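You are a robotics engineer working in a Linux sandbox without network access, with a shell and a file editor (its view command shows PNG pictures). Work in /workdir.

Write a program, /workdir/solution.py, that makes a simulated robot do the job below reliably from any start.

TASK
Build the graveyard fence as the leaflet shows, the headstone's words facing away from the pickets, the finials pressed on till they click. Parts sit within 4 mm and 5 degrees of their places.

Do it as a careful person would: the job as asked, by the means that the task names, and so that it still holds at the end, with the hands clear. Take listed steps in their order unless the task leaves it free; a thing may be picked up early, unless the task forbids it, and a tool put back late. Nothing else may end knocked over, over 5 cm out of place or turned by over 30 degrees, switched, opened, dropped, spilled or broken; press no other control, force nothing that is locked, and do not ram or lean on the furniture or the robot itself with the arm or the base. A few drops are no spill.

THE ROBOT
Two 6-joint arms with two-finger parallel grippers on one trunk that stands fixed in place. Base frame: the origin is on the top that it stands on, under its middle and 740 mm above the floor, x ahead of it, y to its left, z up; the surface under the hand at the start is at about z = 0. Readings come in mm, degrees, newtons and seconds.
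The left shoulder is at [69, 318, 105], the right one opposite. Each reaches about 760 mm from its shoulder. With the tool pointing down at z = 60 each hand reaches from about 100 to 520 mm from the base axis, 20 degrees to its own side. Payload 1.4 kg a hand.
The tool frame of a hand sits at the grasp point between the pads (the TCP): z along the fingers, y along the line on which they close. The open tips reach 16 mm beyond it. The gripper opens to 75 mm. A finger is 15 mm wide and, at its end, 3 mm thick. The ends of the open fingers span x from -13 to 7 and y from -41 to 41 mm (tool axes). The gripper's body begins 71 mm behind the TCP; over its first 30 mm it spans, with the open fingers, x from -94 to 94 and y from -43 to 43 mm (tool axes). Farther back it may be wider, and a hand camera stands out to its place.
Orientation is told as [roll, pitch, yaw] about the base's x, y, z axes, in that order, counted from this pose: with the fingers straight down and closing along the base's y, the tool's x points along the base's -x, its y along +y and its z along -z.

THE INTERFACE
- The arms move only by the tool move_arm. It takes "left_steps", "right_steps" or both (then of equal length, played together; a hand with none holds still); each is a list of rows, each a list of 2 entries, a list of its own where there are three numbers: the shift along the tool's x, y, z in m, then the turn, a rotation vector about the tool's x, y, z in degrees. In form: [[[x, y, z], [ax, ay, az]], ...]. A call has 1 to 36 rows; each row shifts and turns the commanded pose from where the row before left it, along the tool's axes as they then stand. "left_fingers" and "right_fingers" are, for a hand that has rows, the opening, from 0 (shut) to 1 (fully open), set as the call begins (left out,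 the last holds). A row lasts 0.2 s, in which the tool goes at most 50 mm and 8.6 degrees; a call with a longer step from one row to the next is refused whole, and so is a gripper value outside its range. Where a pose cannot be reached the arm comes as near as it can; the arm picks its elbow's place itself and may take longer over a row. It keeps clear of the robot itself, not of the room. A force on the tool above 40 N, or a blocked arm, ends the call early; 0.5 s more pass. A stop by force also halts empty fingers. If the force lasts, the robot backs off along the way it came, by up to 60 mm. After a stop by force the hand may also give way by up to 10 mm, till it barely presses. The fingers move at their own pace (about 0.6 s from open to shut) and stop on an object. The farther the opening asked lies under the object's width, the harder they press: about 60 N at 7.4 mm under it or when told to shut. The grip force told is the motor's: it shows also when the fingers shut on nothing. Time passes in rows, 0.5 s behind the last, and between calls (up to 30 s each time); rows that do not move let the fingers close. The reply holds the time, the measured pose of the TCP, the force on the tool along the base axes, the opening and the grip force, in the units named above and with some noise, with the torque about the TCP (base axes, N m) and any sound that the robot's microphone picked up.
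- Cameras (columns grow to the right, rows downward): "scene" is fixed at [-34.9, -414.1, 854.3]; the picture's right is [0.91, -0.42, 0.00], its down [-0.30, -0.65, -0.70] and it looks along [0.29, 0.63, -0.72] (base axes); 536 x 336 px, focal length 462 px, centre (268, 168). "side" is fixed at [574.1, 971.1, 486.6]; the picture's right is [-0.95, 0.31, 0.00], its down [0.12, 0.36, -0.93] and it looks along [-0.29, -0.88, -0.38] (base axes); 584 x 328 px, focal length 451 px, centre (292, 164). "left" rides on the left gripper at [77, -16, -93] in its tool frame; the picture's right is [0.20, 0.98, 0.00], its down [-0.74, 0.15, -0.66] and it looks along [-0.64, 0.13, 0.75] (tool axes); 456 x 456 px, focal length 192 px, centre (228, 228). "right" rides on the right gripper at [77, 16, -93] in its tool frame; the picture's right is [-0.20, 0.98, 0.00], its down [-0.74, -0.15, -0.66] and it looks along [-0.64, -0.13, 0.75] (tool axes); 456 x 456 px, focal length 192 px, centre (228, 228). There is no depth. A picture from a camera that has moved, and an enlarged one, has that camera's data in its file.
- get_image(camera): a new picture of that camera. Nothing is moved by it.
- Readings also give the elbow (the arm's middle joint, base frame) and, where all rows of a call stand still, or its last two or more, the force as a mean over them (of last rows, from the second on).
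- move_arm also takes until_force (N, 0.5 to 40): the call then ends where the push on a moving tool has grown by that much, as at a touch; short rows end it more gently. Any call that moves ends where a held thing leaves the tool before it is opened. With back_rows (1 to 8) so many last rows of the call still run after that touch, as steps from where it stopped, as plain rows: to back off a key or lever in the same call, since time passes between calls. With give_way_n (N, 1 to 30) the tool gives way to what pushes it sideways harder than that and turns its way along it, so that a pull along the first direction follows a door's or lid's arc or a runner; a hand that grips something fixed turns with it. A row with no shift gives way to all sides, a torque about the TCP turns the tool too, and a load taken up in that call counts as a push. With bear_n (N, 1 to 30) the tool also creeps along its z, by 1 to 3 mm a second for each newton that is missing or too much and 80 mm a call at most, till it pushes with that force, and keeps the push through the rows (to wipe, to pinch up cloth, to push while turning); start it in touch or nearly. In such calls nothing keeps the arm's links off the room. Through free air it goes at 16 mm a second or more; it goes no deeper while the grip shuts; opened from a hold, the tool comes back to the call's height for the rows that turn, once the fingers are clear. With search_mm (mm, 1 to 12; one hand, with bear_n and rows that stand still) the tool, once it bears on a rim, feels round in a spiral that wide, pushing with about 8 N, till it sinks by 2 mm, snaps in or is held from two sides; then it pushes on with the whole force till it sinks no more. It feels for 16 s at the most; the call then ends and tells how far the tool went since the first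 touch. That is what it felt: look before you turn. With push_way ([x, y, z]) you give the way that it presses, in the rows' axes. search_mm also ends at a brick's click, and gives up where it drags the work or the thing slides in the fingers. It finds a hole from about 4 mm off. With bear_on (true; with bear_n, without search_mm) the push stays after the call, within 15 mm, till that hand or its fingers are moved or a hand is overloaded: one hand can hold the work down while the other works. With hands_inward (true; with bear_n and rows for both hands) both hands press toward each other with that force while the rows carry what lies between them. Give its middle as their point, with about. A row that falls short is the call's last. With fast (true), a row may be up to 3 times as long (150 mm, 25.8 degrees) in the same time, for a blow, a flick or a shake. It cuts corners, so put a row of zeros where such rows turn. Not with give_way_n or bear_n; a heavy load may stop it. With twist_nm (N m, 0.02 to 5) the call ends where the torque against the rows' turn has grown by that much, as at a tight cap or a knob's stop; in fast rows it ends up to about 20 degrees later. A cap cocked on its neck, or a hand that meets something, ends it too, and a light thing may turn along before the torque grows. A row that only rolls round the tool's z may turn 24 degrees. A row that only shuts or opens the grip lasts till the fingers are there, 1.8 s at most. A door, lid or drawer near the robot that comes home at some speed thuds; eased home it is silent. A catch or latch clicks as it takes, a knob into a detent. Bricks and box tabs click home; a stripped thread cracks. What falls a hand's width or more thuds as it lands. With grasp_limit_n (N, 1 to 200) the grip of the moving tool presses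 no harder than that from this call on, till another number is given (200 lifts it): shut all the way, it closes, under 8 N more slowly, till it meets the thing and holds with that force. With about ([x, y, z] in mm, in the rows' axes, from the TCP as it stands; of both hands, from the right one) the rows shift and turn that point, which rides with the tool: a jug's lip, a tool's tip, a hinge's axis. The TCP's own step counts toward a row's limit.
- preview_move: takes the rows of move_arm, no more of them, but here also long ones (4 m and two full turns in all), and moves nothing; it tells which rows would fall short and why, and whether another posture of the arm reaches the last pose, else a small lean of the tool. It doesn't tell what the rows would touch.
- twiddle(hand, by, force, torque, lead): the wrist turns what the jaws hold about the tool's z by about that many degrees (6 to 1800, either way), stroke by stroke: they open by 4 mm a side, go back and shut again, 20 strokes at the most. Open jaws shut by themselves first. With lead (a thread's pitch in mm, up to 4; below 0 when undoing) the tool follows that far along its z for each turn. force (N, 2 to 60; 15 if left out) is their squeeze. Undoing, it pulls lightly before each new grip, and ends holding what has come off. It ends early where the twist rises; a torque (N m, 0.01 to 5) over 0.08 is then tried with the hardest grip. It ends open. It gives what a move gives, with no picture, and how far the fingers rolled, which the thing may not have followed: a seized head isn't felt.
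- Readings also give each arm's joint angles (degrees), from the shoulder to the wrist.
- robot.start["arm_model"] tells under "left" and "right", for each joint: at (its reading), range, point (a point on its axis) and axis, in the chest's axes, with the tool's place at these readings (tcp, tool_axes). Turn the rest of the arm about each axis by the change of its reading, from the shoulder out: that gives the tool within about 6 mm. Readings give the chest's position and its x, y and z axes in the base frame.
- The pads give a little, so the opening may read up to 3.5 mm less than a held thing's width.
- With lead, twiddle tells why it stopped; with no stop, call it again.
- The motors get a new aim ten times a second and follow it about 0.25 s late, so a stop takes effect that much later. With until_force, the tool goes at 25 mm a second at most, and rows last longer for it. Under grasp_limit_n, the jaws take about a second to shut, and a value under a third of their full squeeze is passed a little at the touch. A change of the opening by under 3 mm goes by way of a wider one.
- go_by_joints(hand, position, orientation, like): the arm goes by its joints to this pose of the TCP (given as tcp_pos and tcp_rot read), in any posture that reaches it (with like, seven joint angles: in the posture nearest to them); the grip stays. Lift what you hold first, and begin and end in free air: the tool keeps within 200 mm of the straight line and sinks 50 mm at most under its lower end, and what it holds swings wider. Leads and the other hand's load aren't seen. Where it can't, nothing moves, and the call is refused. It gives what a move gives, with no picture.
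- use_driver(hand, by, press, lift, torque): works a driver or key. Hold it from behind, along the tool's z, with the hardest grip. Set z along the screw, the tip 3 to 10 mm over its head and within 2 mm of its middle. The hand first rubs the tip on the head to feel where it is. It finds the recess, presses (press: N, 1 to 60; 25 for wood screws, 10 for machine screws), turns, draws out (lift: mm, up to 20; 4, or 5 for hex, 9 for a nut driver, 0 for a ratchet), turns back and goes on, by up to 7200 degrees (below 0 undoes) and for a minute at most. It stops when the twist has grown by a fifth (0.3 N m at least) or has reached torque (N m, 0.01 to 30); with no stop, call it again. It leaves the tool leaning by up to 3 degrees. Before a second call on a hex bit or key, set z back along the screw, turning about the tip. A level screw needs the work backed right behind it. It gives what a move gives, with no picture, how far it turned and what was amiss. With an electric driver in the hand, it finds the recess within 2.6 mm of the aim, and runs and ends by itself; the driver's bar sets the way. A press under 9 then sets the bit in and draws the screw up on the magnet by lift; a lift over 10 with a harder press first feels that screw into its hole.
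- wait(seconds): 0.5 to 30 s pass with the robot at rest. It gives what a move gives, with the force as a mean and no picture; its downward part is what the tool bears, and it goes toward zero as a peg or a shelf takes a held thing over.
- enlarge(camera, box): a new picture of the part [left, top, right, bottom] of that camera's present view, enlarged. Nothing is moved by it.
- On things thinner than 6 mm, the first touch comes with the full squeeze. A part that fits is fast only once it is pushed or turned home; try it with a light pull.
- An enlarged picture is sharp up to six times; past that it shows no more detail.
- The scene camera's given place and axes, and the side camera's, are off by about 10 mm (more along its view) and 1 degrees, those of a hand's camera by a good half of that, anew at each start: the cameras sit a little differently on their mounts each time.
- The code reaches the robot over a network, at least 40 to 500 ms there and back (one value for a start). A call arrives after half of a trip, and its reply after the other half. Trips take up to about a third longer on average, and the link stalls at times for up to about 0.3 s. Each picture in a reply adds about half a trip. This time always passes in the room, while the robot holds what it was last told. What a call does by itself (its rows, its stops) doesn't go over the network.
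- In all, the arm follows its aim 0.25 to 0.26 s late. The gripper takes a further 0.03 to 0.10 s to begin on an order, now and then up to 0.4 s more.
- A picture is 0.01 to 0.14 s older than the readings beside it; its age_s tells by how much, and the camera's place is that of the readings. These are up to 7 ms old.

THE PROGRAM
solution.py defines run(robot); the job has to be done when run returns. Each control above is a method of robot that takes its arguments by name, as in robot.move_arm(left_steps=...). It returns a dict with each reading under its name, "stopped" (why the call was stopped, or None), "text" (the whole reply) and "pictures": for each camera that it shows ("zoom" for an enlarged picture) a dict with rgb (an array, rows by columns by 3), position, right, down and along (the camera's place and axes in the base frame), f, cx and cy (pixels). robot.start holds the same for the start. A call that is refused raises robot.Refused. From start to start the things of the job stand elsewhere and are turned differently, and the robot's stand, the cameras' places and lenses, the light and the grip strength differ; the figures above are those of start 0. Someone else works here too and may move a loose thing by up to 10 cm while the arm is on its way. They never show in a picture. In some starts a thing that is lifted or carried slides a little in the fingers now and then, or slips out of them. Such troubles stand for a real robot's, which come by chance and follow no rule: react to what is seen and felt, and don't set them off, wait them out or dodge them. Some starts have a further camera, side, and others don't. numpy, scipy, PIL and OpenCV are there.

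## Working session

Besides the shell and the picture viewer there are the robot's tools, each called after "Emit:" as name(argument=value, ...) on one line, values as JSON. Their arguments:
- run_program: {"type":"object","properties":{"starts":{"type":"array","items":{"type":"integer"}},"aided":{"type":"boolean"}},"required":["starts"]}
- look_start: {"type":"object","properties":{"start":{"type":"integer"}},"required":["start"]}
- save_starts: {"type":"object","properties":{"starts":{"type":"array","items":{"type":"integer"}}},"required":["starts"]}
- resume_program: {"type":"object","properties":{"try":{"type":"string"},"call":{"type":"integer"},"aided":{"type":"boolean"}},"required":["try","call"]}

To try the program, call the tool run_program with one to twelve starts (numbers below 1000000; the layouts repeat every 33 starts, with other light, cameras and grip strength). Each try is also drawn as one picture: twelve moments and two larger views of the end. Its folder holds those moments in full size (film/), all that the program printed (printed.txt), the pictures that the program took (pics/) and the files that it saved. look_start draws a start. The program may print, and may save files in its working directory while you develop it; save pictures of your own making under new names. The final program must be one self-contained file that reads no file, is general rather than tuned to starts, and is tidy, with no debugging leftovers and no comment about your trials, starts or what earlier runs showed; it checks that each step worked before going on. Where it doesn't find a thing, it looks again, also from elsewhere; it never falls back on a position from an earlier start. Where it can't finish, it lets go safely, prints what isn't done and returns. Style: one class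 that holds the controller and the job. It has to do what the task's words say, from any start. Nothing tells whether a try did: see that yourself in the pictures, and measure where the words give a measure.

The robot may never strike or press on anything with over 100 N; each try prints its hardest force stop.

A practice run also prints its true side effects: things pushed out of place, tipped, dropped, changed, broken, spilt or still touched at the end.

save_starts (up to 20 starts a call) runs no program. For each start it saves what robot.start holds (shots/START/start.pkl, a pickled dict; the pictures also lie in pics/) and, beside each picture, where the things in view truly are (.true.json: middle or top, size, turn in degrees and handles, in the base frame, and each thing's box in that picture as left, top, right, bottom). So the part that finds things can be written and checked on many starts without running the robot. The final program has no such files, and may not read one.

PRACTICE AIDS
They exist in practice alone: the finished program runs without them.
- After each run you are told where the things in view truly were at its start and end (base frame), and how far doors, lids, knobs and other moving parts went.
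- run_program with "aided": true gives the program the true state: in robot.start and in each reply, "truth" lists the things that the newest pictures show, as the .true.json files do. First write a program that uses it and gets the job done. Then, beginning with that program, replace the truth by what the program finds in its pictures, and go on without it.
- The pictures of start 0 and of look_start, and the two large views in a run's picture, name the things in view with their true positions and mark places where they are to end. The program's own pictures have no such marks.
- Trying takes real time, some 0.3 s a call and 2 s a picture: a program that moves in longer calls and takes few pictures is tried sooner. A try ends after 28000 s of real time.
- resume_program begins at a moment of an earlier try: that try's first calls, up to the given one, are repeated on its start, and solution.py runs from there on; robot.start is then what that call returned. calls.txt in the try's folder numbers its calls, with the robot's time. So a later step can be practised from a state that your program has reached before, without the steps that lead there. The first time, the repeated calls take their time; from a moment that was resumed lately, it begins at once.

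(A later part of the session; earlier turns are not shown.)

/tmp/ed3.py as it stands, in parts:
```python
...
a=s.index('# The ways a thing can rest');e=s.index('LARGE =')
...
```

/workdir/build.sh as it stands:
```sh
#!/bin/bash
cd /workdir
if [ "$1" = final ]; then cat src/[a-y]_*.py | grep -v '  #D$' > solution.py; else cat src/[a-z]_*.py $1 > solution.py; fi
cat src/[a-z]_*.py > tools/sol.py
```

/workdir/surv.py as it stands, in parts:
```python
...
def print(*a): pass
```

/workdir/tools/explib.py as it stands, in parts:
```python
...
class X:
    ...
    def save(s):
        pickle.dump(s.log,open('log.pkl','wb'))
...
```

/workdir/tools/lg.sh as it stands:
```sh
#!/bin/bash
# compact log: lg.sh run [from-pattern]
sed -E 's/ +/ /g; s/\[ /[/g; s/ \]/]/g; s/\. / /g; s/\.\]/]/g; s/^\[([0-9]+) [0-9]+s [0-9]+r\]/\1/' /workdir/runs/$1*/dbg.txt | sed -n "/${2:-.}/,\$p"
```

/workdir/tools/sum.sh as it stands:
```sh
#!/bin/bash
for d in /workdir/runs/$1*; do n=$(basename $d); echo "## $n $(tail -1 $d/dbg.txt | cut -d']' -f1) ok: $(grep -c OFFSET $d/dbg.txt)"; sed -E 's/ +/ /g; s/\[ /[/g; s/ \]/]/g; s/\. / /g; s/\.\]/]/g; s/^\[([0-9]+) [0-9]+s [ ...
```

View /workdir/v/ends023.png

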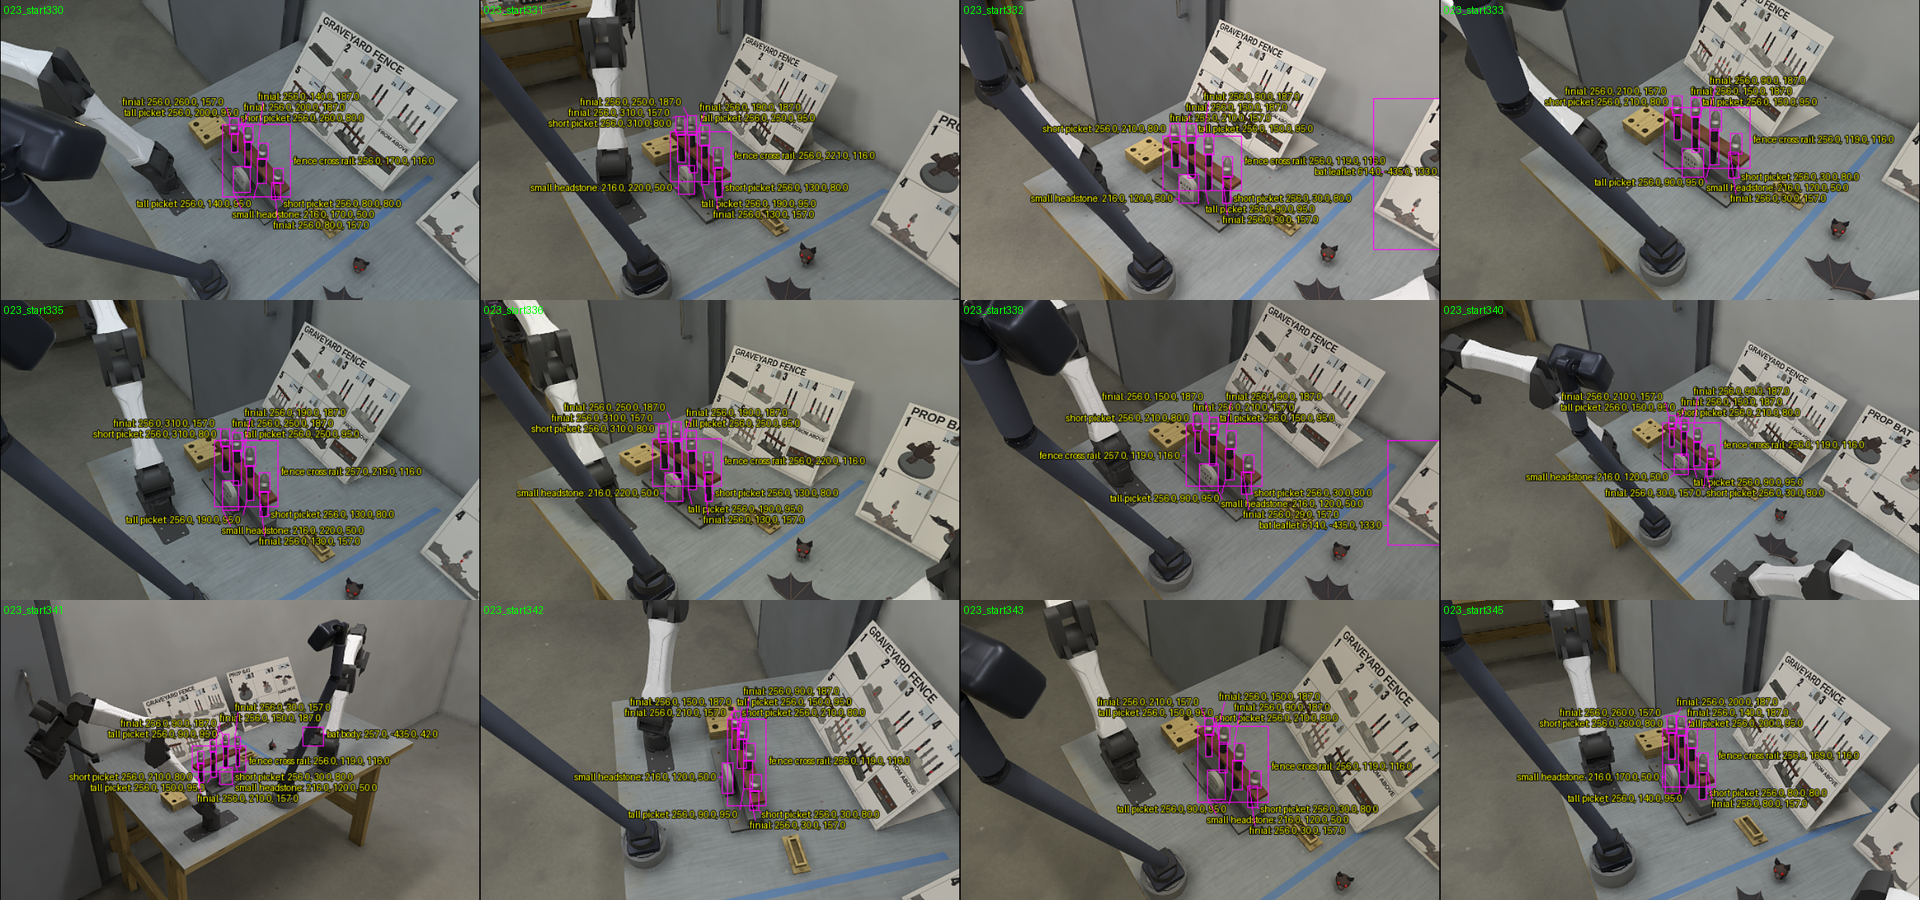

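```bash
cd /workdir && ./build.sh
```

```text
(no output)
```

Emit:
run_program(starts=[333,346,349,351,352,355,356], aided=false)

```text
start 333: the program ran to its end; ended at 963 s after 613 calls; force stops 0; side effects: none; picture: runs/024_start333/film.png
truly, at the start (base frame, mm): short picket middle [222.0, 353.0, 74.0], turned -90.0 degrees; tall picket middle [278.0, 353.0, 89.0], turned -90.0 degrees; tall picket middle [278.0, 298.0, 89.0], turned -81.0 degrees; short picket middle [222.0, 297.0, 74.0], turned -90.0 degrees; fence cross rail middle [317.0, 134.0, 6.0], turned -90.0 degrees; small headstone middle [330.0, -85.0, 44.0], turned -90.0 degrees; finial middle [381.0, 77.0, 24.0], turned -90.0 degrees; finial middle [140.0, 28.0, 24.0], turned 91.0 degrees; finial middle [154.0, -92.0, 24.0], turned 55.0 degrees; finial middle [269.0, -152.0, 24.0], turned -82.0 degrees; bat head middle [312.0, -223.0, 25.0], turned -150.0 degrees; fence leaflet middle [585.0, 236.0, 133.0], turned -103.0 degrees; right bat wing middle [234.0, -277.0, 8.0], turned 180.0 degrees; bat body middle [257.0, -435.0, 42.0], turned 180.0 degrees; bat leaflet middle [614.0, -435.0, 133.0], turned -90.0 degrees
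truly, at the end (base frame, mm): short picket middle [256.0, 210.0, 80.0], turned -160.0 degrees; tall picket middle [256.0, 150.0, 95.0], turned -137.0 degrees; tall picket middle [256.0, 90.0, 95.0], turned -138.0 degrees; short picket middle [256.0, 30.0, 80.0], turned -151.0 degrees; fence cross rail middle [256.0, 119.0, 116.0], turned -90.0 degrees; small headstone middle [216.0, 120.0, 50.0], turned -89.0 degrees; finial middle [256.0, 150.0, 187.0], turned -67.0 degrees; finial middle [256.0, 90.0, 187.0], turned 109.0 degrees; finial middle [256.0, 30.0, 157.0], turned 70.0 degrees; finial middle [256.0, 210.0, 157.0], turned -44.0 degrees; bat body middle [257.0, -435.0, 42.0], turned 180.0 degrees
Setback: stone does not go in
The fence is built.

start 346: the program ran to its end; ended at 671 s after 471 calls; force stops 0; side effects: none; picture: runs/024_start346/film.png
truly, at the start (base frame, mm): short picket middle [222.0, 453.0, 74.0], turned -90.0 degrees; tall picket middle [278.0, 453.0, 89.0], turned -90.0 degrees; tall picket middle [278.0, 397.0, 89.0], turned -90.0 degrees; short picket middle [222.0, 397.0, 74.0], turned -90.0 degrees; fence cross rail middle [407.0, 14.0, 6.0], turned 94.0 degrees; small headstone middle [330.0, 15.0, 44.0], turned -90.0 degrees; finial middle [380.0, 291.0, 24.0], turned -138.0 degrees; finial middle [174.0, 287.0, 24.0], turned 128.0 degrees; finial middle [146.0, 146.0, 24.0], turned 59.0 degrees; finial middle [221.0, 45.0, 24.0], turned 86.0 degrees; bat body middle [257.0, -335.0, 42.0], turned -180.0 degrees; bat leaflet middle [614.0, -335.0, 133.0], turned -90.0 degrees; bat head middle [312.0, -123.0, 25.0], turned -150.0 degrees; right bat wing middle [234.0, -176.0, 8.0], turned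 180.0 degrees
truly, at the end (base frame, mm): short picket middle [256.0, 310.0, 80.0], turned -153.0 degrees; tall picket middle [256.0, 250.0, 95.0], turned -147.0 degrees; tall picket middle [256.0, 190.0, 95.0], turned -134.0 degrees; short picket middle [256.0, 130.0, 80.0], turned 174.0 degrees; fence cross rail middle [256.0, 220.0, 116.0], turned 90.0 degrees; small headstone middle [216.0, 220.0, 50.0], turned -90.0 degrees; finial middle [256.0, 250.0, 187.0], turned -88.0 degrees; finial middle [256.0, 190.0, 187.0], turned 81.0 degrees; finial middle [256.0, 130.0, 157.0], turned 123.0 degrees; finial middle [256.0, 310.0, 157.0], turned 163.0 degrees
The fence is built.

start 349: the program ran to its end; ended at 607 s after 427 calls; force stops 0; side effects: none; picture: runs/024_start349/film.png
truly, at the start (base frame, mm): short picket middle [222.0, 403.0, 74.0], turned -90.0 degrees; tall picket middle [278.0, 403.0, 89.0], turned -90.0 degrees; tall picket middle [278.0, 347.0, 89.0], turned -90.0 degrees; short picket middle [222.0, 347.0, 74.0], turned -90.0 degrees; fence cross rail middle [402.0, 129.0, 6.0], turned 128.0 degrees; small headstone middle [330.0, -35.0, 44.0], turned -90.0 degrees; finial middle [138.0, 181.0, 24.0], turned 18.0 degrees; finial middle [431.0, -8.0, 24.0], turned -118.0 degrees; finial middle [142.0, 122.0, 24.0], turned 115.0 degrees; finial middle [167.0, -64.0, 24.0], turned -171.0 degrees; bat head middle [312.0, -173.0, 25.0], turned -150.0 degrees; bat body middle [257.0, -385.0, 42.0], turned -180.0 degrees; right bat wing middle [234.0, -226.0, 8.0], turned 180.0 degrees; bat leaflet middle [614.0, -385.0, 133.0], turned -90.0 degrees
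truly, at the end (base frame, mm): short picket middle [256.0, 260.0, 80.0], turned -170.0 degrees; tall picket middle [256.0, 200.0, 95.0], turned -146.0 degrees; tall picket middle [256.0, 140.0, 95.0], turned -147.0 degrees; short picket middle [256.0, 80.0, 80.0], turned 159.0 degrees; fence cross rail middle [256.0, 169.0, 116.0], turned 90.0 degrees; small headstone middle [216.0, 170.0, 50.0], turned -90.0 degrees; finial middle [256.0, 260.0, 157.0], turned 5.0 degrees; finial middle [256.0, 200.0, 187.0], turned -103.0 degrees; finial middle [256.0, 140.0, 187.0], turned -154.0 degrees; finial middle [256.0, 80.0, 157.0], turned -141.0 degrees; bat body middle [257.0, -385.0, 42.0], turned -180.0 degrees
The fence is built.

start 351: the program ran to its end; ended at 641 s after 470 calls; force stops 0; side effects: none; picture: runs/024_start351/film.png
truly, at the start (base frame, mm): short picket middle [222.0, 353.0, 74.0], turned -90.0 degrees; tall picket middle [278.0, 353.0, 89.0], turned -90.0 degrees; tall picket middle [278.0, 297.0, 89.0], turned -81.0 degrees; short picket middle [222.0, 297.0, 74.0], turned -90.0 degrees; fence cross rail middle [372.0, 311.0, 6.0], turned -91.0 degrees; small headstone middle [330.0, -85.0, 44.0], turned -90.0 degrees; finial middle [131.0, 140.0, 24.0], turned 65.0 degrees; finial middle [169.0, 19.0, 24.0], turned 98.0 degrees; finial middle [440.0, -12.0, 24.0], turned 128.0 degrees; finial middle [400.0, 151.0, 24.0], turned 96.0 degrees; bat head middle [312.0, -223.0, 25.0], turned -150.0 degrees; right bat wing middle [234.0, -277.0, 8.0], turned 180.0 degrees; bat body middle [257.0, -435.0, 42.0], turned 180.0 degrees; bat leaflet middle [614.0, -435.0, 133.0], turned -90.0 degrees; fence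 leaflet middle [612.0, 73.0, 133.0], turned -94.0 degrees
truly, at the end (base frame, mm): short picket middle [256.0, 210.0, 80.0], turned -166.0 degrees; tall picket middle [256.0, 150.0, 95.0], turned -150.0 degrees; tall picket middle [256.0, 90.0, 95.0], turned -141.0 degrees; short picket middle [256.0, 30.0, 80.0], turned -166.0 degrees; fence cross rail middle [256.0, 119.0, 116.0], turned -91.0 degrees; small headstone middle [216.0, 120.0, 50.0], turned -89.0 degrees; finial middle [256.0, 90.0, 187.0], turned 128.0 degrees; finial middle [256.0, 30.0, 157.0], turned 52.0 degrees; finial middle [256.0, 210.0, 157.0], turned 131.0 degrees; finial middle [256.0, 150.0, 187.0], turned 129.0 degrees; bat body middle [257.0, -435.0, 42.0], turned 180.0 degrees
The fence is built.

start 352: the program ran to its end; ended at 547 s after 407 calls; force stops 0; side effects: none; picture: runs/024_start352/film.png
truly, at the start (base frame, mm): short picket middle [222.0, 403.0, 74.0], turned -90.0 degrees; tall picket middle [278.0, 403.0, 89.0], turned -90.0 degrees; tall picket middle [278.0, 347.0, 89.0], turned -90.0 degrees; short picket middle [222.0, 347.0, 74.0], turned -90.0 degrees; fence cross rail middle [383.0, 219.0, 6.0], turned 105.0 degrees; small headstone middle [330.0, -35.0, 44.0], turned -90.0 degrees; finial middle [147.0, -69.0, 24.0], turned 128.0 degrees; finial middle [479.0, -87.0, 24.0], turned -82.0 degrees; finial middle [375.0, 62.0, 24.0], turned 102.0 degrees; finial middle [136.0, 97.0, 24.0], turned -152.0 degrees; bat head middle [312.0, -173.0, 25.0], turned -150.0 degrees; bat body middle [257.0, -385.0, 42.0], turned -180.0 degrees; right bat wing middle [234.0, -226.0, 8.0], turned 180.0 degrees; bat leaflet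 middle [614.0, -385.0, 133.0], turned -90.0 degrees
truly, at the end (base frame, mm): short picket middle [256.0, 260.0, 80.0], turned -163.0 degrees; tall picket middle [256.0, 200.0, 95.0], turned -146.0 degrees; tall picket middle [256.0, 140.0, 95.0], turned -149.0 degrees; short picket middle [256.0, 80.0, 80.0], turned -178.0 degrees; fence cross rail middle [256.0, 169.0, 116.0], turned 90.0 degrees; small headstone middle [216.0, 170.0, 50.0], turned -89.0 degrees; finial middle [256.0, 80.0, 157.0], turned 143.0 degrees; finial middle [256.0, 260.0, 157.0], turned -55.0 degrees; finial middle [256.0, 200.0, 187.0], turned 149.0 degrees; finial middle [256.0, 140.0, 187.0], turned -109.0 degrees; bat body middle [257.0, -385.0, 42.0], turned -180.0 degrees
The fence is built.

start 355: the program ran to its end; ended at 656 s after 464 calls; force stops 0; side effects: none; picture: runs/024_start355/film.png
truly, at the start (base frame, mm): short picket middle [222.0, 353.0, 74.0], turned -90.0 degrees; tall picket middle [278.0, 353.0, 89.0], turned -90.0 degrees; tall picket middle [278.0, 297.0, 89.0], turned -81.0 degrees; short picket middle [222.0, 297.0, 74.0], turned -90.0 degrees; fence cross rail middle [326.0, 124.0, 6.0], turned -90.0 degrees; small headstone middle [330.0, -85.0, 44.0], turned -90.0 degrees; finial middle [385.0, 255.0, 24.0], turned 9.0 degrees; finial middle [180.0, -67.0, 24.0], turned -120.0 degrees; finial middle [57.0, 75.0, 24.0], turned 102.0 degrees; finial middle [157.0, 63.0, 24.0], turned -51.0 degrees; bat head middle [312.0, -223.0, 25.0], turned -150.0 degrees; right bat wing middle [234.0, -277.0, 8.0], turned 180.0 degrees; fence leaflet middle [579.0, 180.0, 133.0], turned -85.0 degrees; bat body middle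 [257.0, -435.0, 42.0], turned 180.0 degrees; bat leaflet middle [614.0, -435.0, 133.0], turned -90.0 degrees
truly, at the end (base frame, mm): short picket middle [256.0, 210.0, 80.0], turned -164.0 degrees; tall picket middle [256.0, 150.0, 95.0], turned -133.0 degrees; tall picket middle [256.0, 90.0, 95.0], turned -135.0 degrees; short picket middle [256.0, 30.0, 80.0], turned -165.0 degrees; fence cross rail middle [256.0, 119.0, 116.0], turned -91.0 degrees; small headstone middle [216.0, 120.0, 50.0], turned -90.0 degrees; finial middle [256.0, 150.0, 187.0], turned -1.0 degrees; finial middle [256.0, 30.0, 157.0], turned -103.0 degrees; finial middle [256.0, 210.0, 157.0], turned -155.0 degrees; finial middle [257.0, 90.0, 187.0], turned -56.0 degrees; bat body middle [257.0, -435.0, 42.0], turned 180.0 degrees; bat leaflet middle [618.0, -471.0, 133.0], turned -87.0 degrees
The fence is built.

start 356: the program ran to its end; ended at 546 s after 285 calls; force stops 0; side effects: gf picket3 is still touched; picture: runs/024_start356/film.png
truly, at the start (base frame, mm): short picket middle [222.0, 353.0, 74.0], turned -90.0 degrees; tall picket middle [278.0, 353.0, 89.0], turned -90.0 degrees; tall picket middle [278.0, 297.0, 89.0], turned -81.0 degrees; short picket middle [222.0, 297.0, 74.0], turned -90.0 degrees; fence cross rail middle [377.0, 102.0, 6.0], turned -47.0 degrees; small headstone middle [330.0, -85.0, 44.0], turned -90.0 degrees; finial middle [482.0, -96.0, 24.0], turned -170.0 degrees; finial middle [370.0, -157.0, 24.0], turned 168.0 degrees; finial middle [62.0, -96.0, 24.0], turned 0.0 degrees; finial middle [165.0, 98.0, 24.0], turned -16.0 degrees; bat head middle [312.0, -223.0, 25.0], turned -150.0 degrees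; right bat wing middle [234.0, -277.0, 8.0], turned 180.0 degrees; fence leaflet middle [592.0, 206.0, 133.0], turned -91.0 degrees; bat body middle [257.0, -435.0, 42.0], turned 180.0 degrees; bat leaflet middle [614.0, -435.0, 133.0], turned -90.0 degrees
truly, at the end (base frame, mm): short picket middle [222.0, 353.0, 74.0], turned -90.0 degrees; tall picket middle [256.0, 150.0, 95.0], turned -152.0 degrees; tall picket middle [256.0, 90.0, 95.0], turned -135.0 degrees; short picket middle [-339.0, 684.0, 206.0], turned 32.0 degrees; fence cross rail middle [377.0, 102.0, 6.0], turned -47.0 degrees; small headstone middle [216.0, 120.0, 50.0], turned -90.0 degrees; finial middle [482.0, -96.0, 24.0], turned -170.0 degrees; finial middle [370.0, -157.0, 24.0], turned 168.0 degrees; finial middle [62.0, -96.0, 24.0], turned 0.0 degrees; finial middle [165.0, 98.0, 24.0], turned -16.0 degrees; bat body middle [257.0, -435.0, 42.0], turned 180.0 degrees
Setback: short 1 does not go in
Setback: there is no place to put short 1 down
Setback: there is no place to put short 1 down
Setback: there is no place to put short 1 down
Setback: there is no place to put short 1 down
Setback: there is no place to put short 1 down
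Setback: there is no place to put short 1 down
Setback: there is no place to put short 1 down
Not done: short 0, short 1, rail, finial 0, finial 1, finial 2, finial 3
```

```bash
cd /workdir && tools/lg.sh 024_start356 "===== short 1" | grep -v settle | cut -c1-190 | head -64
```

```text
149 ===== short 1
149 OFFSET short 1 [269.6 -6 0.1] False
149 plans short 1 [(17, np.float64(3.0)), (16, np.float64(3.0)), (15, np.float64(3.0)), (15, np.float64(1.0))]
149 travel [2.8 -35.4 115.9 74.6 96.5 17.1] 3
152 look [67] ['left'] base:0.92/177 block:0.46/174 rail:0.76/106 short0:0.95/82 stone:0.88/50 tall0:0.97/94
152 look [68] ['left'] base:0.93/178 block:0.47/173 rail:0.75/107 short0:0.95/79 stone:0.90/48 tall0:0.97/94
152 WIDE left [0.69, 0.7] 351.0
154 look [69, 70, 71] ['left', 'scene', 'side'] base:0.96/344 block:0.45/491 rail:0.75/106 short0:0.91/221 short1:0.91/204 stone:0.95/98 tall0:0.98/157 finial3:0.92/25 tall1:1.00/16
158 look [72] ['left'] base:0.93/229 block:0.49/180 rail:0.74/90 short0:0.99/75 stone:0.77/39 tall0:1.00/55
158 look [73] ['left'] base:0.92/231 block:0.51/180 rail:0.76/90 short0:0.97/76 short1:0.98/86 stone:0.74/39 tall0:1.00/56
158 grasp short 1 [276.8 271.8 5.8 -0 0.3 -3.6] err [-0.7 0.6 -1.2 -0.5 -0.5 -0.9] [2.5 -39.4 130.3 63.9 96.4 16.6]
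163 look [74] ['left'] base:0.92/170 block:0.46/182 rail:0.75/117 short0:0.95/83 stone:1.00/31 tall0:0.96/85
163 look [75] ['left'] base:0.92/167 block:0.46/181 rail:0.75/114 short0:0.95/83 stone:1.00/31 tall0:0.97/86
163 WIDE left [0.68, 0.68] 348.0
165 look [76, 77, 78] ['left', 'scene', 'side'] base:0.94/298 block:0.49/436 rail:0.75/116 short0:0.92/252 short1:0.94/244 stone:0.99/75 tall0:0.97/149 tall1:1.00/14
165 inhand [1.5 0.3 0.5 0.1 0.5 -0.6] 14.8
165 travel [53.2 -0.6 91.2 63 87 -2.6] 2
168 look [79] ['left'] base:0.96/139 finial0:0.94/47 finial1:0.90/30 finial2:0.96/26 holder:0.91/85 rail:0.70/168 stone:1.00/13 tall0:0.86/29 tall1:0.91/116
168 look [80] ['left'] base:0.96/138 finial0:0.94/47 finial1:0.93/30 finial2:0.96/24 holder:0.89/85 rail:0.70/169 short1:0.98/88 stone:1.00/13 tall0:0.86/29 tall1:0.91/113
168 line 9.4 [0.7 2 52.2 0.5 -0.4 0.4] inhand [1.2 0.3 0.7 0.1 0.7 -0.6]
171 look [81] ['left'] base:0.97/140 finial0:0.94/51 finial1:0.90/31 finial2:0.84/19 holder:0.94/77 rail:0.72/166 stone:0.97/30 tall0:0.82/33 tall1:0.90/115
171 look [82] ['left'] base:0.98/138 finial0:0.94/50 finial1:0.90/31 finial2:0.84/19 holder:0.94/77 rail:0.72/162 short1:0.97/78 stone:0.97/30 tall0:0.82/33 tall1:0.91/115
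171 line 1.4 [0 -1.3 36.7 0.2 -0.1 -0.6] inhand [0.8 0.4 1.1 0.2 0.5 -0.1]
173 lower 21 [0.9 -0.8 31.5 0.3 -1.2 -0.3] [-1.0, 0.6, 6.4] 14.8
175 look [83] ['left'] base:0.97/135 finial0:0.93/41 finial1:0.91/33 finial2:0.95/20 holder:0.88/77 rail:0.72/166 stone:0.96/27 tall0:0.84/31 tall1:0.92/118
175 look [84] ['left'] base:0.96/135 finial0:0.93/41 finial1:0.91/32 finial2:0.90/20 holder:0.88/78 rail:0.72/166 short1:0.99/80 stone:0.96/27 tall0:0.84/31 tall1:0.93/112
175 line 4.6 [4.5 0.1 37.8 0.8 -2.1 -0.4] inhand [0.6 0.4 1.5 -0 0.3 -0.2]
182 look [85] ['left'] base:0.98/132 finial0:0.96/46 finial1:0.88/32 finial2:0.91/23 holder:0.86/85 rail:0.71/170 stone:0.94/33 tall0:0.81/37 tall1:0.91/113
182 look [86] ['left'] base:0.98/133 finial0:0.96/46 finial1:0.88/33 finial2:0.96/23 holder:0.86/86 rail:0.71/171 short1:0.97/77 stone:0.94/33 tall0:0.81/37 tall1:0.92/113
182 line 1.5 [-0.1 1.3 35.7 0.2 -0.1 0.2] inhand [0.4 0.5 1.8 -0.2 0.2 -0.3]
185 look [87] ['left'] base:0.96/136 finial0:0.96/49 finial1:0.91/35 finial2:0.96/23 holder:0.92/84 rail:0.72/164 stone:0.94/36 tall0:0.82/39 tall1:0.91/114
185 look [88] ['left'] base:0.96/135 finial0:0.96/49 finial1:0.91/35 finial2:0.96/24 holder:0.92/85 rail:0.72/165 short1:0.99/76 stone:0.97/36 tall0:0.82/39 tall1:0.93/114
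185 line 0.9 [0.2 0.5 35.8 0.1 -0.2 0.2] inhand [0.2 0.5 2.1 -0.3 0 -0.3]
187 lower 21 [-0.8 -0.8 30.8 0 -0.6 0.3] [0.2, 0.1, 5.9] 14.8
189 look [89] ['left'] base:0.97/132 finial0:0.96/52 finial1:0.91/32 finial2:1.00/21 holder:0.87/76 rail:0.72/169 stone:0.97/33 tall0:0.80/41 tall1:0.90/112
189 look [90] ['left'] base:0.97/132 finial0:0.96/52 finial1:0.91/32 finial2:1.00/21 holder:0.87/76 rail:0.72/168 short1:0.97/79 stone:0.97/33 tall0:0.80/41 tall1:0.90/112
189 line 2.1 [0.8 -0.7 40 0.3 -1.1 -0.1] inhand [0.2 0.5 2.2 -0.2 -0.1 -0]
192 look [91] ['left'] base:0.96/135 finial0:0.94/52 finial1:0.90/29 finial2:0.91/23 holder:0.92/85 rail:0.70/170 stone:0.94/36 tall0:0.78/41 tall1:0.90/109
192 look [92] ['left'] base:0.96/136 finial0:0.94/51 finial1:0.90/29 finial2:0.91/23 holder:0.93/85 rail:0.70/171 short1:0.97/77 stone:0.94/36 tall0:0.78/41 tall1:0.90/114
192 line 0.7 [0.7 -0 37.1 0 -0.3 0.1] inhand [0.1 0.5 2.3 -0.3 -0.3 -0.1]
194 lower 21 [-1.2 -1.5 30.8 0.1 -0.6 -0] [-0.1, -0.3, 4.4] 14.8
196 look [93] ['left'] base:0.97/132 finial0:0.96/54 finial1:0.90/31 finial2:1.00/21 holder:0.92/75 rail:0.69/173 stone:0.97/40 tall0:0.80/45 tall1:0.91/114
196 look [94] ['left'] base:0.97/132 finial0:0.96/54 finial1:0.90/31 finial2:1.00/21 holder:0.92/74 rail:0.69/173 short1:0.97/78 stone:0.97/40 tall0:0.80/44 tall1:0.91/114
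196 line 2.2 [-1 0.8 39.7 0.4 -1.1 0] inhand [0.2 0.5 2.4 -0.3 -0.4 -0.1]
199 look [95] ['left'] base:0.96/136 finial0:0.93/57 finial1:0.90/31 finial2:0.89/18 holder:0.91/81 rail:0.71/167 stone:0.97/40 tall0:0.79/43 tall1:0.91/111
199 look [96] ['left'] base:0.95/136 finial0:0.93/57 finial1:0.90/31 finial2:0.83/18 holder:0.91/80 rail:0.71/167 short1:0.97/77 stone:0.97/40 tall0:0.79/43 tall1:0.91/111
199 line 0.9 [-0.7 0.3 36.5 0 -0.2 -0.1] inhand [0.2 0.5 2.4 -0.4 -0.6 -0.2]
201 lower 21 [-1.7 -0.6 30.7 0.3 -0.4 0.1] [-0.6, 0.5, 4.7] 14.8
203 look [97] ['left'] base:0.97/137 finial0:0.93/57 finial1:0.90/31 finial2:1.00/21 holder:0.87/79 rail:0.71/164 stone:0.97/39 tall0:0.78/46 tall1:0.92/111
203 look [98] ['left'] base:0.97/137 finial0:0.93/56 finial1:0.94/31 finial2:1.00/21 holder:0.87/79 rail:0.70/165 short1:0.97/79 stone:0.97/40 tall0:0.80/45 tall1:0.90/112
203 MISHAP short 1 does not go in 14.8 [309.8 11.3 175.8]
205 travel [52.9 0.1 89.9 64.7 86.4 -2.3] 1
208 look [99] ['left'] base:0.94/138 finial0:0.94/78 finial1:0.93/30 finial2:1.00/26 holder:0.98/82 rail:0.72/162 stone:1.00/18 tall0:0.92/39 tall1:0.91/108
208 look [100] ['left'] base:0.94/137 finial0:0.94/77 finial1:0.94/31 finial2:1.00/26 holder:0.96/80 rail:0.72/162 short1:0.90/89 stone:1.00/18 tall0:0.92/39 tall1:0.92/108
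208 line 14.8 [-3.1 -0.4 60.9 -0.3 1.1 -0.1] inhand [-0.2 0.6 2.6 -0.1 0.8 -0.1]
213 look [101] ['left'] base:0.96/134 finial0:0.91/58 finial1:0.93/30 finial2:0.95/22 holder:0.90/78 rail:0.72/159 stone:0.97/34 tall0:0.82/39 tall1:0.92/112
213 look [102] ['left'] base:0.96/134 finial0:0.91/57 finial1:0.96/28 finial2:0.95/21 holder:0.91/78 rail:0.72/159 short1:0.97/76 stone:0.97/34 tall0:0.82/39 tall1:0.92/111
213 line 0.8 [-0 -0.8 37.2 -0.2 0.1 -0.1] inhand [-0.3 0.6 2.6 -0.2 0.6 -0.1]
215 lower 21 [-0 -1 30.5 0 -0.7 0] [-0.2, 1.7, 2.8] 14.8
217 look [103] ['left'] base:1.00/133 finial0:0.95/55 finial1:0.94/32 finial2:0.88/24 holder:0.87/77 rail:0.70/168 stone:0.92/26 tall0:0.81/37 tall1:0.90/115
217 look [104] ['left'] base:1.00/133 finial0:0.96/55 finial1:0.94/31 finial2:0.88/25 holder:0.88/77 rail:0.70/167 short1:0.98/81 stone:0.92/26 tall0:0.83/36 tall1:0.90/112
217 line 4.6 [2.1 0.2 43.7 0.3 -1.4 0.1] inhand [-0.3 0.6 2.6 -0.2 0.5 -0.2]
222 look [105] ['left'] base:0.96/133 finial0:0.96/46 finial1:0.94/32 finial2:0.95/21 holder:0.87/83 rail:0.72/167 stone:0.97/39 tall0:0.81/43 tall1:0.92/112
222 look [106] ['left'] base:0.96/133 finial0:0.96/46 finial1:0.94/31 finial2:0.87/23 holder:0.84/83 rail:0.72/170 short1:0.97/76 stone:0.97/39 tall0:0.81/42 tall1:0.92/113
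```

```bash
cd /workdir && tools/sum.sh 024_start355 150 10; head -14 runs/024_start355/calls.txt | cut -c1-100; python3 - <<'EOF'
from PIL import Image
Image.open('/workdir/runs/024_start355/film.png').crop((0,0,1280,600)).save('/workdir/v/a.png')
EOF
```

```text
## 024_start355 [464 656s 934r ok: 50
464 END []
1 6.3 s move_arm
2 14.1 s move_arm
3 17.4 s move_arm
4 17.7 s get_image
5 23.7 s enlarge
6 24.1 s get_image
7 29.6 s enlarge
8 29.8 s enlarge
9 30.0 s enlarge
10 30.3 s enlarge
11 30.4 s enlarge
12 30.6 s enlarge
13 30.8 s enlarge
14 31.3 s preview_move
```

View /workdir/v/a.png

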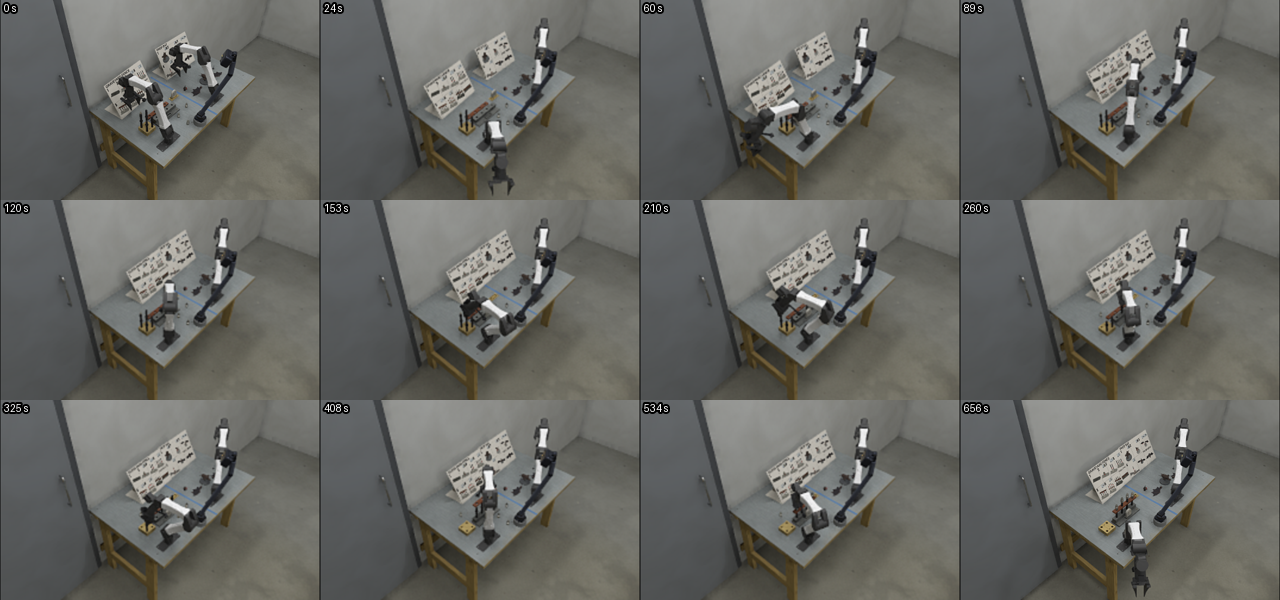

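```bash
cd /workdir && ls runs/024_start355/film; tools/lg.sh 024_start355 | sed -n '1,75p' | grep -E "found leaf|travel|=====|grasp" | cut -c1-120; sed -n 28,52p runs/024_start355/calls.txt | tr '\n' ';'; python3 - <<'EOF'
from PIL import Image
import glob
fs=sorted(glob.glob('/workdir/runs/024_start355/film/*'))
ims=[Image.open(fs[i]) for i in (1,2,3,11)]
w,h=ims[0].size; print(w,h)
out=Image.new('RGB',(1400,1000))
for i,im in enumerate(ims): out.paste(im.crop((int(w*.25),int(h*.05),int(w*.8),int(h*.7))).resize((700,500),Image.LANCZOS),(i%2*700,i//2*500))
out.save('/workdir/v/a.png')
EOF
```

```text
00_0s.png
01_24s.png
02_60s.png
03_89s.png
04_120s.png
05_153s.png
06_210s.png
07_260s.png
08_325s.png
09_408s.png
10_534s.png
11_656s.png
5 found leaflet 0 scene 0.84 [582.6 -421.9 143.5] [1.9 -0.8 100]
13 travel [59.3 -14.1 98.2 76.9 85.8 -12.2] 1
17 travel [27 -4.5 100.4 78.7 91.3 24.2] 1
20 travel [37.7 -19.7 105.6 79.9 81.9 -24.9] 1
23 travel [-135 36.5 32.1 61.6 90 -0] 1
28 64.3 s get_image;29 64.5 s enlarge;30 64.9 s enlarge;31 65.0 s enlarge;32 65.2 s enlarge;33 65.9 s enlarge;34 66.0 s enlarge;35 66.2 s enlarge;36 66.7 s enlarge;37 66.8 s enlarge;38 66.9 s enlarge;39 67.3 s enlarge;40 67.7 s enlarge;41 68.0 s enlarge;42 68.2 s enlarge;43 68.5 s enlarge;44 69.0 s enlarge;45 75.9 s enlarge;46 76.2 s preview_move;47 84.0 s move_arm;48 89.5 s move_arm;49 89.5 s get_image;50 89.7 s enlarge;51 91.6 s move_arm;52 91.6 s preview_move;640 400
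```

View /workdir/v/a.png

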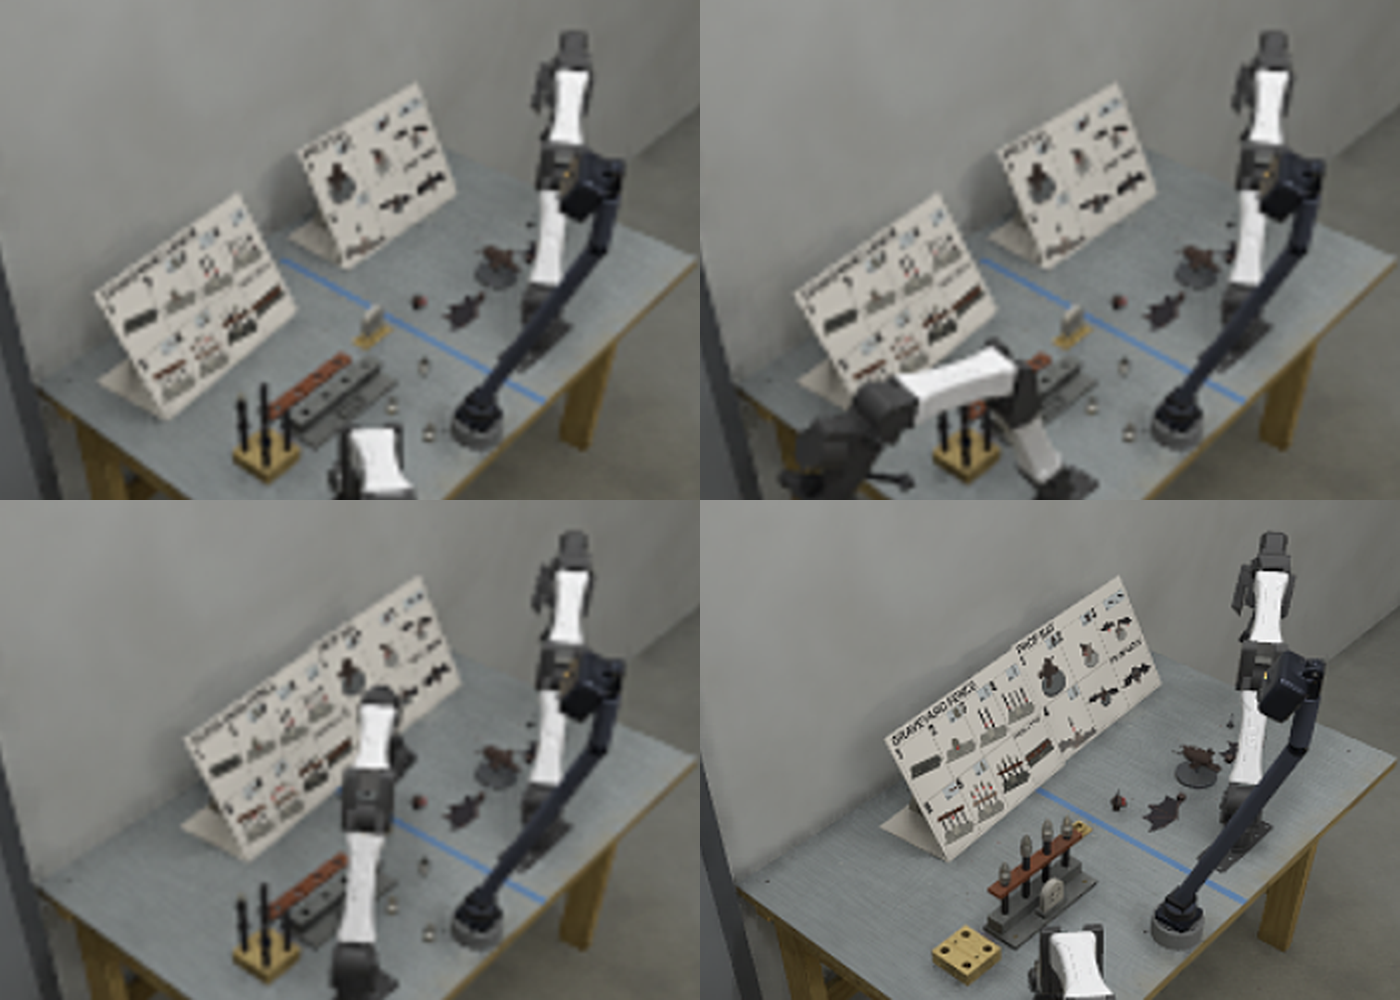

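```bash
cd /workdir && for d in runs/02[0124]_*; do echo -n "$(basename $d): "; grep "found leaflet" $d/dbg.txt | sed -E 's/ +/ /g; s/.*scene ([0-9.]+) \[ ?([-0-9]+)[.0-9]* ([-0-9]+).*\] \[.*/\1@\2,\3/' | tr '\n' ' '; echo; done; python3 - <<'EOF'
from PIL import Image, ImageDraw, ImageChops
import glob
ds=sorted(glob.glob('/workdir/runs/023_*'))
out=Image.new('RGB',(400*4,250*3))
for i,d in enumerate(ds):
    fs=sorted(glob.glob(d+'/film/*')); a,b=Image.open(fs[0]).convert('L'),Image.open(fs[-1]).convert('L')
    im=Image.merge('RGB',(a,b,b)).resize((400,250),Image.LANCZOS); ImageDraw.Draw(im).text((4,4),d[-3:],fill=(0,255,0)); out.paste(im,(i%4*400,i//4*250))
out.save('/workdir/v/a.png')
EOF
tools/lg.sh 024_start355 | sed -n '1,22p' | grep -A3 "rated leaf" | cut -c1-250; ls runs/024_start355/pics | head -8
```

```text
020_start106: 0.88@626,72 
020_start111: 0.89@600,184 
020_start124: 0.88@563,229 0.85@610,-377 
020_start14: 0.89@548,401 0.88@613,-238 
020_start18: 0.88@522,397 0.83@607,-232 
020_start20: 0.82@624,-237 0.76@636,319 
020_start400013: 0.89@615,348 0.85@611,-219 
020_start700016: 0.79@649,-281 0.78@652,307 
020_start70007: 0.85@616,-236 0.79@544,395 
020_start90009: 0.88@541,394 
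021_start150: 0.89@530,417 0.85@618,-199 
021_start152: 0.84@587,-209 0.8@597,351 
021_start156: 0.89@640,82 
021_start159: 0.89@531,219 
021_start160: 0.88@544,124 
021_start161: 0.89@589,335 
021_start162: 0.88@551,280 0.85@610,-377 
021_start163: 0.89@589,303 
021_start164: 
022_start152: 0.84@586,-213 0.83@596,347 
022_start202: 0.89@566,272 
022_start205: 0.89@593,69 
022_start206: 0.88@601,293 
022_start212: 0.89@529,424 0.87@599,-219 
022_start215: 0.88@563,190 
022_start216: 0.88@520,402 0.84@602,-216 
022_start221: 0.85@594,333 0.81@617,-225 
024_start333: 0.87@585,242 
024_start346: 0.89@554,307 
024_start349: 0.89@627,297 
024_start351: 0.89@615,66 
024_start352: 0.89@622,239 
024_start355: 0.84@582,-421 
024_start356: 0.89@647,185 0.87@678,-451 
5 rated leaflet [(0.84, 0.88, 1.0, 93, 586, -428), (0.84, 0.88, 1.0, 92, 588, -428), (0.84, 0.88, 1.0, 93, 589, -430), (0.84, 0.89, 1.0, 95, 586, -429)]
5 close ('leaflet 0', 0.84, 0.88, 1.0, 92, 583, -425)
5 found leaflet 0 scene 0.84 [582.6 -421.9 143.5] [1.9 -0.8 100]
6 look [3] ['side'] block:0.87/89 rail:0.80/149
000_left.json
000_left.png
000_right.json
000_right.png
000_scene.json
000_scene.png
000_side.json
000_side.png
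```

View /workdir/v/a.png

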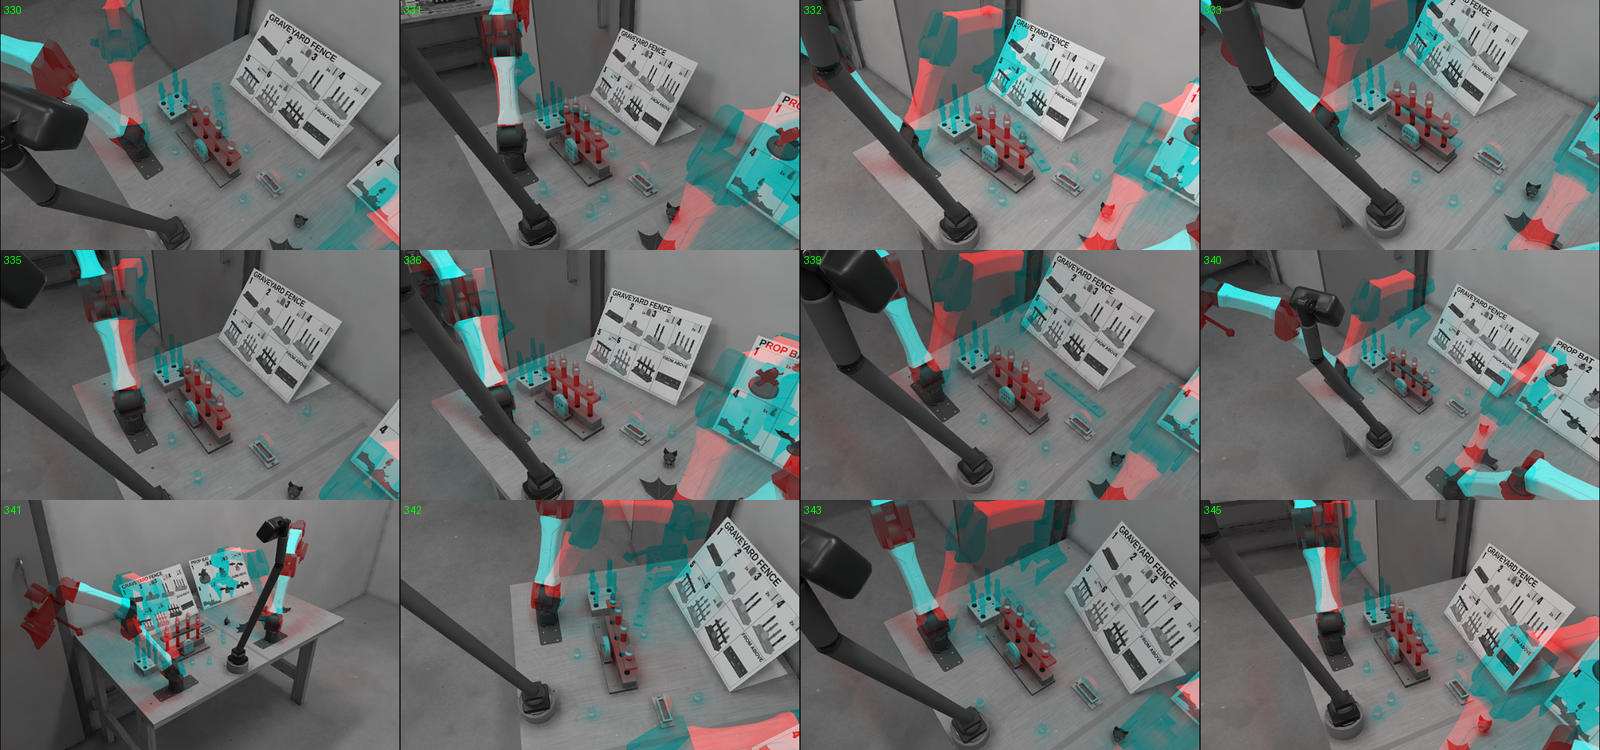

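```bash
cd /workdir && tools/lg.sh 024_start356 | sed -n '1,60p' | grep -v -E "close|travel|rated (tall|short|finial)" | cut -c1-200 | head -36; cat tools/mont.py | head -20; tools/py mont.py ../v/a.png 2 0.75 ../runs/024_start356/ov/003.jpg ../runs/024_start356/ov/069.jpg ../runs/024_start356/ov/070.jpg ../runs/024_start356/ov/088.jpg
```

```text
3 look [1] ['left'] finger+:1.00/68 finger-:0.96/76
3 look [2] ['right'] finger+:0.99/73 finger-:0.95/78
4 rated base [(0.74, 0.66, 0.96, 187, 315, 92), (0.73, 0.65, 0.96, 182, 315, 86), (0.4, 0.39, 0.56, 170, 620, 133), (0.37, 0.34, 0.54, 204, 310, 207)]
4 found base scene 0.73 [298.3 92.9 22] [-0 0 100]
4 rated block [(0.79, 0.86, 0.95, 74, 307, 299), (0.77, 0.82, 0.96, 70, 307, 300), (0.76, 0.8, 0.96, 70, 306, 299), (0.76, 0.84, 0.92, 71, 304, 299)]
4 found block scene 0.77 [306.1 298.5 16.8] [-0 0 100]
4 rated filled-holder [(0.43, 0.73, 0.45, 38, 384, 127), (0.39, 0.58, 0.5, 48, 410, 104), (0.38, 0.59, 0.47, 49, 407, 108)]
4 rated rail [(0.71, 0.8, 0.87, 68, 442, 71), (0.71, 0.8, 0.85, 67, 440, 71), (0.68, 0.75, 0.86, 63, 432, 78), (0.64, 0.77, 0.78, 51, 399, 113)]
5 found rail scene 0.89 [436.1 77 6] [-0.2 0.2 100]
5 rated leaflet [(0.89, 0.96, 1.0, 119, 648, 184), (0.89, 0.96, 1.0, 119, 648, 185), (0.89, 0.96, 1.0, 119, 648, 185), (0.89, 0.96, 1.0, 119, 648, 185)]
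5 found leaflet 0 scene 0.89 [647 185.3 133.8] [0.4 -0.4 100]
5 found leaflet 1 scene 0.87 [678.6 -451.3 138] [0.1 -0.1 100]
6 look [3] ['side'] base:0.33/43 block:0.89/18 rail:0.76/80
6 rated filled-holder [(0.68, 0.64, 0.95, 73, 380, -107), (0.66, 0.59, 0.96, 73, 381, -105), (0.65, 0.59, 0.94, 72, 380, -107), (0.36, 0.48, 0.59, 32, 282, 498)]
6 found filled-holder side 0.68 [379.9 -107.5 41] [-0 -0 100]
7 look [4] ['scene'] base:0.98/534 block:0.89/206 rail:1.00/88
8 found tall 0 scene 0.82 [331.2 327.9 88.5] [-0.3 -0 100]
9 found tall 1 scene 0.82 [332.4 271.9 88.5] [-0.3 -0 100]
10 found short 0 scene 0.76 [275.1 327.1 73.4] [-0.2 -0.1 100]
11 found short 1 scene 0.69 [275.9 271.1 73.4] [-0.2 -0 100]
15 look [5] ['left'] base:0.18/356 filled-holder:0.48/117 rail:0.53/192
15 look [6] ['left'] base:0.17/467 filled-holder:0.29/84 rail:0.80/215
15 WIDE left [0.26, 0.19] 551.0
18 look [7] ['left'] base:0.32/568 block:0.75/124 filled-holder:0.28/176 rail:0.73/175 short0:0.23/44 short1:0.29/65 tall0:0.24/83 tall1:0.25/92
18 look [8] ['left'] base:0.91/576 block:0.76/124 filled-holder:0.32/190 rail:0.55/182 short0:0.97/40 short1:0.87/71 tall0:0.89/83 tall1:0.97/93
18 WIDE left [0.37, 0.76] 890.0
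21 look [9] ['left'] base:0.88/442 filled-holder:0.90/107 rail:0.65/200
24 look [10] ['left'] base:0.85/369 filled-holder:0.94/139 rail:0.65/198
28 look [11] ['scene'] base:0.95/177 block:0.51/63 filled-holder:0.96/54 rail:0.75/60 short0:0.88/16 short1:0.88/17 tall0:0.95/21 tall1:0.95/19
29 look [12] ['side'] base:0.70/50 block:0.52/31 filled-holder:0.53/74 rail:0.92/24 short0:1.00/14 short1:0.72/25 tall0:1.00/32 tall1:1.00/32
29 look [13] ['side'] base:0.84/43 block:0.48/33 filled-holder:0.95/74 rail:0.86/28 short0:1.00/14 short1:1.00/16 tall0:1.00/32 tall1:1.00/31
29 WIDE side [0.58, 0.81] 150.0
30 look [14] ['scene'] base:0.96/504 block:0.27/22 filled-holder:0.97/187 rail:0.57/115
31 found finial 0 scene 0.77 [120.8 -125.1 24] [0 0 100]
32 look [15] ['scene'] base:1.00/120 filled-holder:0.98/207 finial0:0.73/15 rail:0.69/139
33 found finial 1 scene 0.74 [543.1 -118.6 24] [-0 -0 100]
import sys
from PIL import Image, ImageDraw
def mont(files,out,cols=3,scale=1.0,label=True):
    ims=[Image.open(f).convert('RGB') if isinstance(f,str) else Image.fromarray(f) for f in files]
    w=int(max(i.width for i in ims)*scale);h=int(max(i.height for i in ims)*scale)
    rows=(len(ims)+cols-1)//cols
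    M=Image.new('RGB',(w*cols,h*rows))
    for k,i in enumerate(ims):
        i=i.resize((int(i.width*scale),int(i.height*scale)),Image.LANCZOS)
        if label and isinstance(files[k],str):
            ImageDraw.Draw(i).text((2,2),files[k][-34:],fill=(255,255,0))
        M.paste(i,((k%cols)*w,(k//cols)*h))
    M.save(out)
if __name__=='__main__':
    mont(sys.argv[4:],sys.argv[1],int(sys.argv[2]),float(sys.argv[3]))
```

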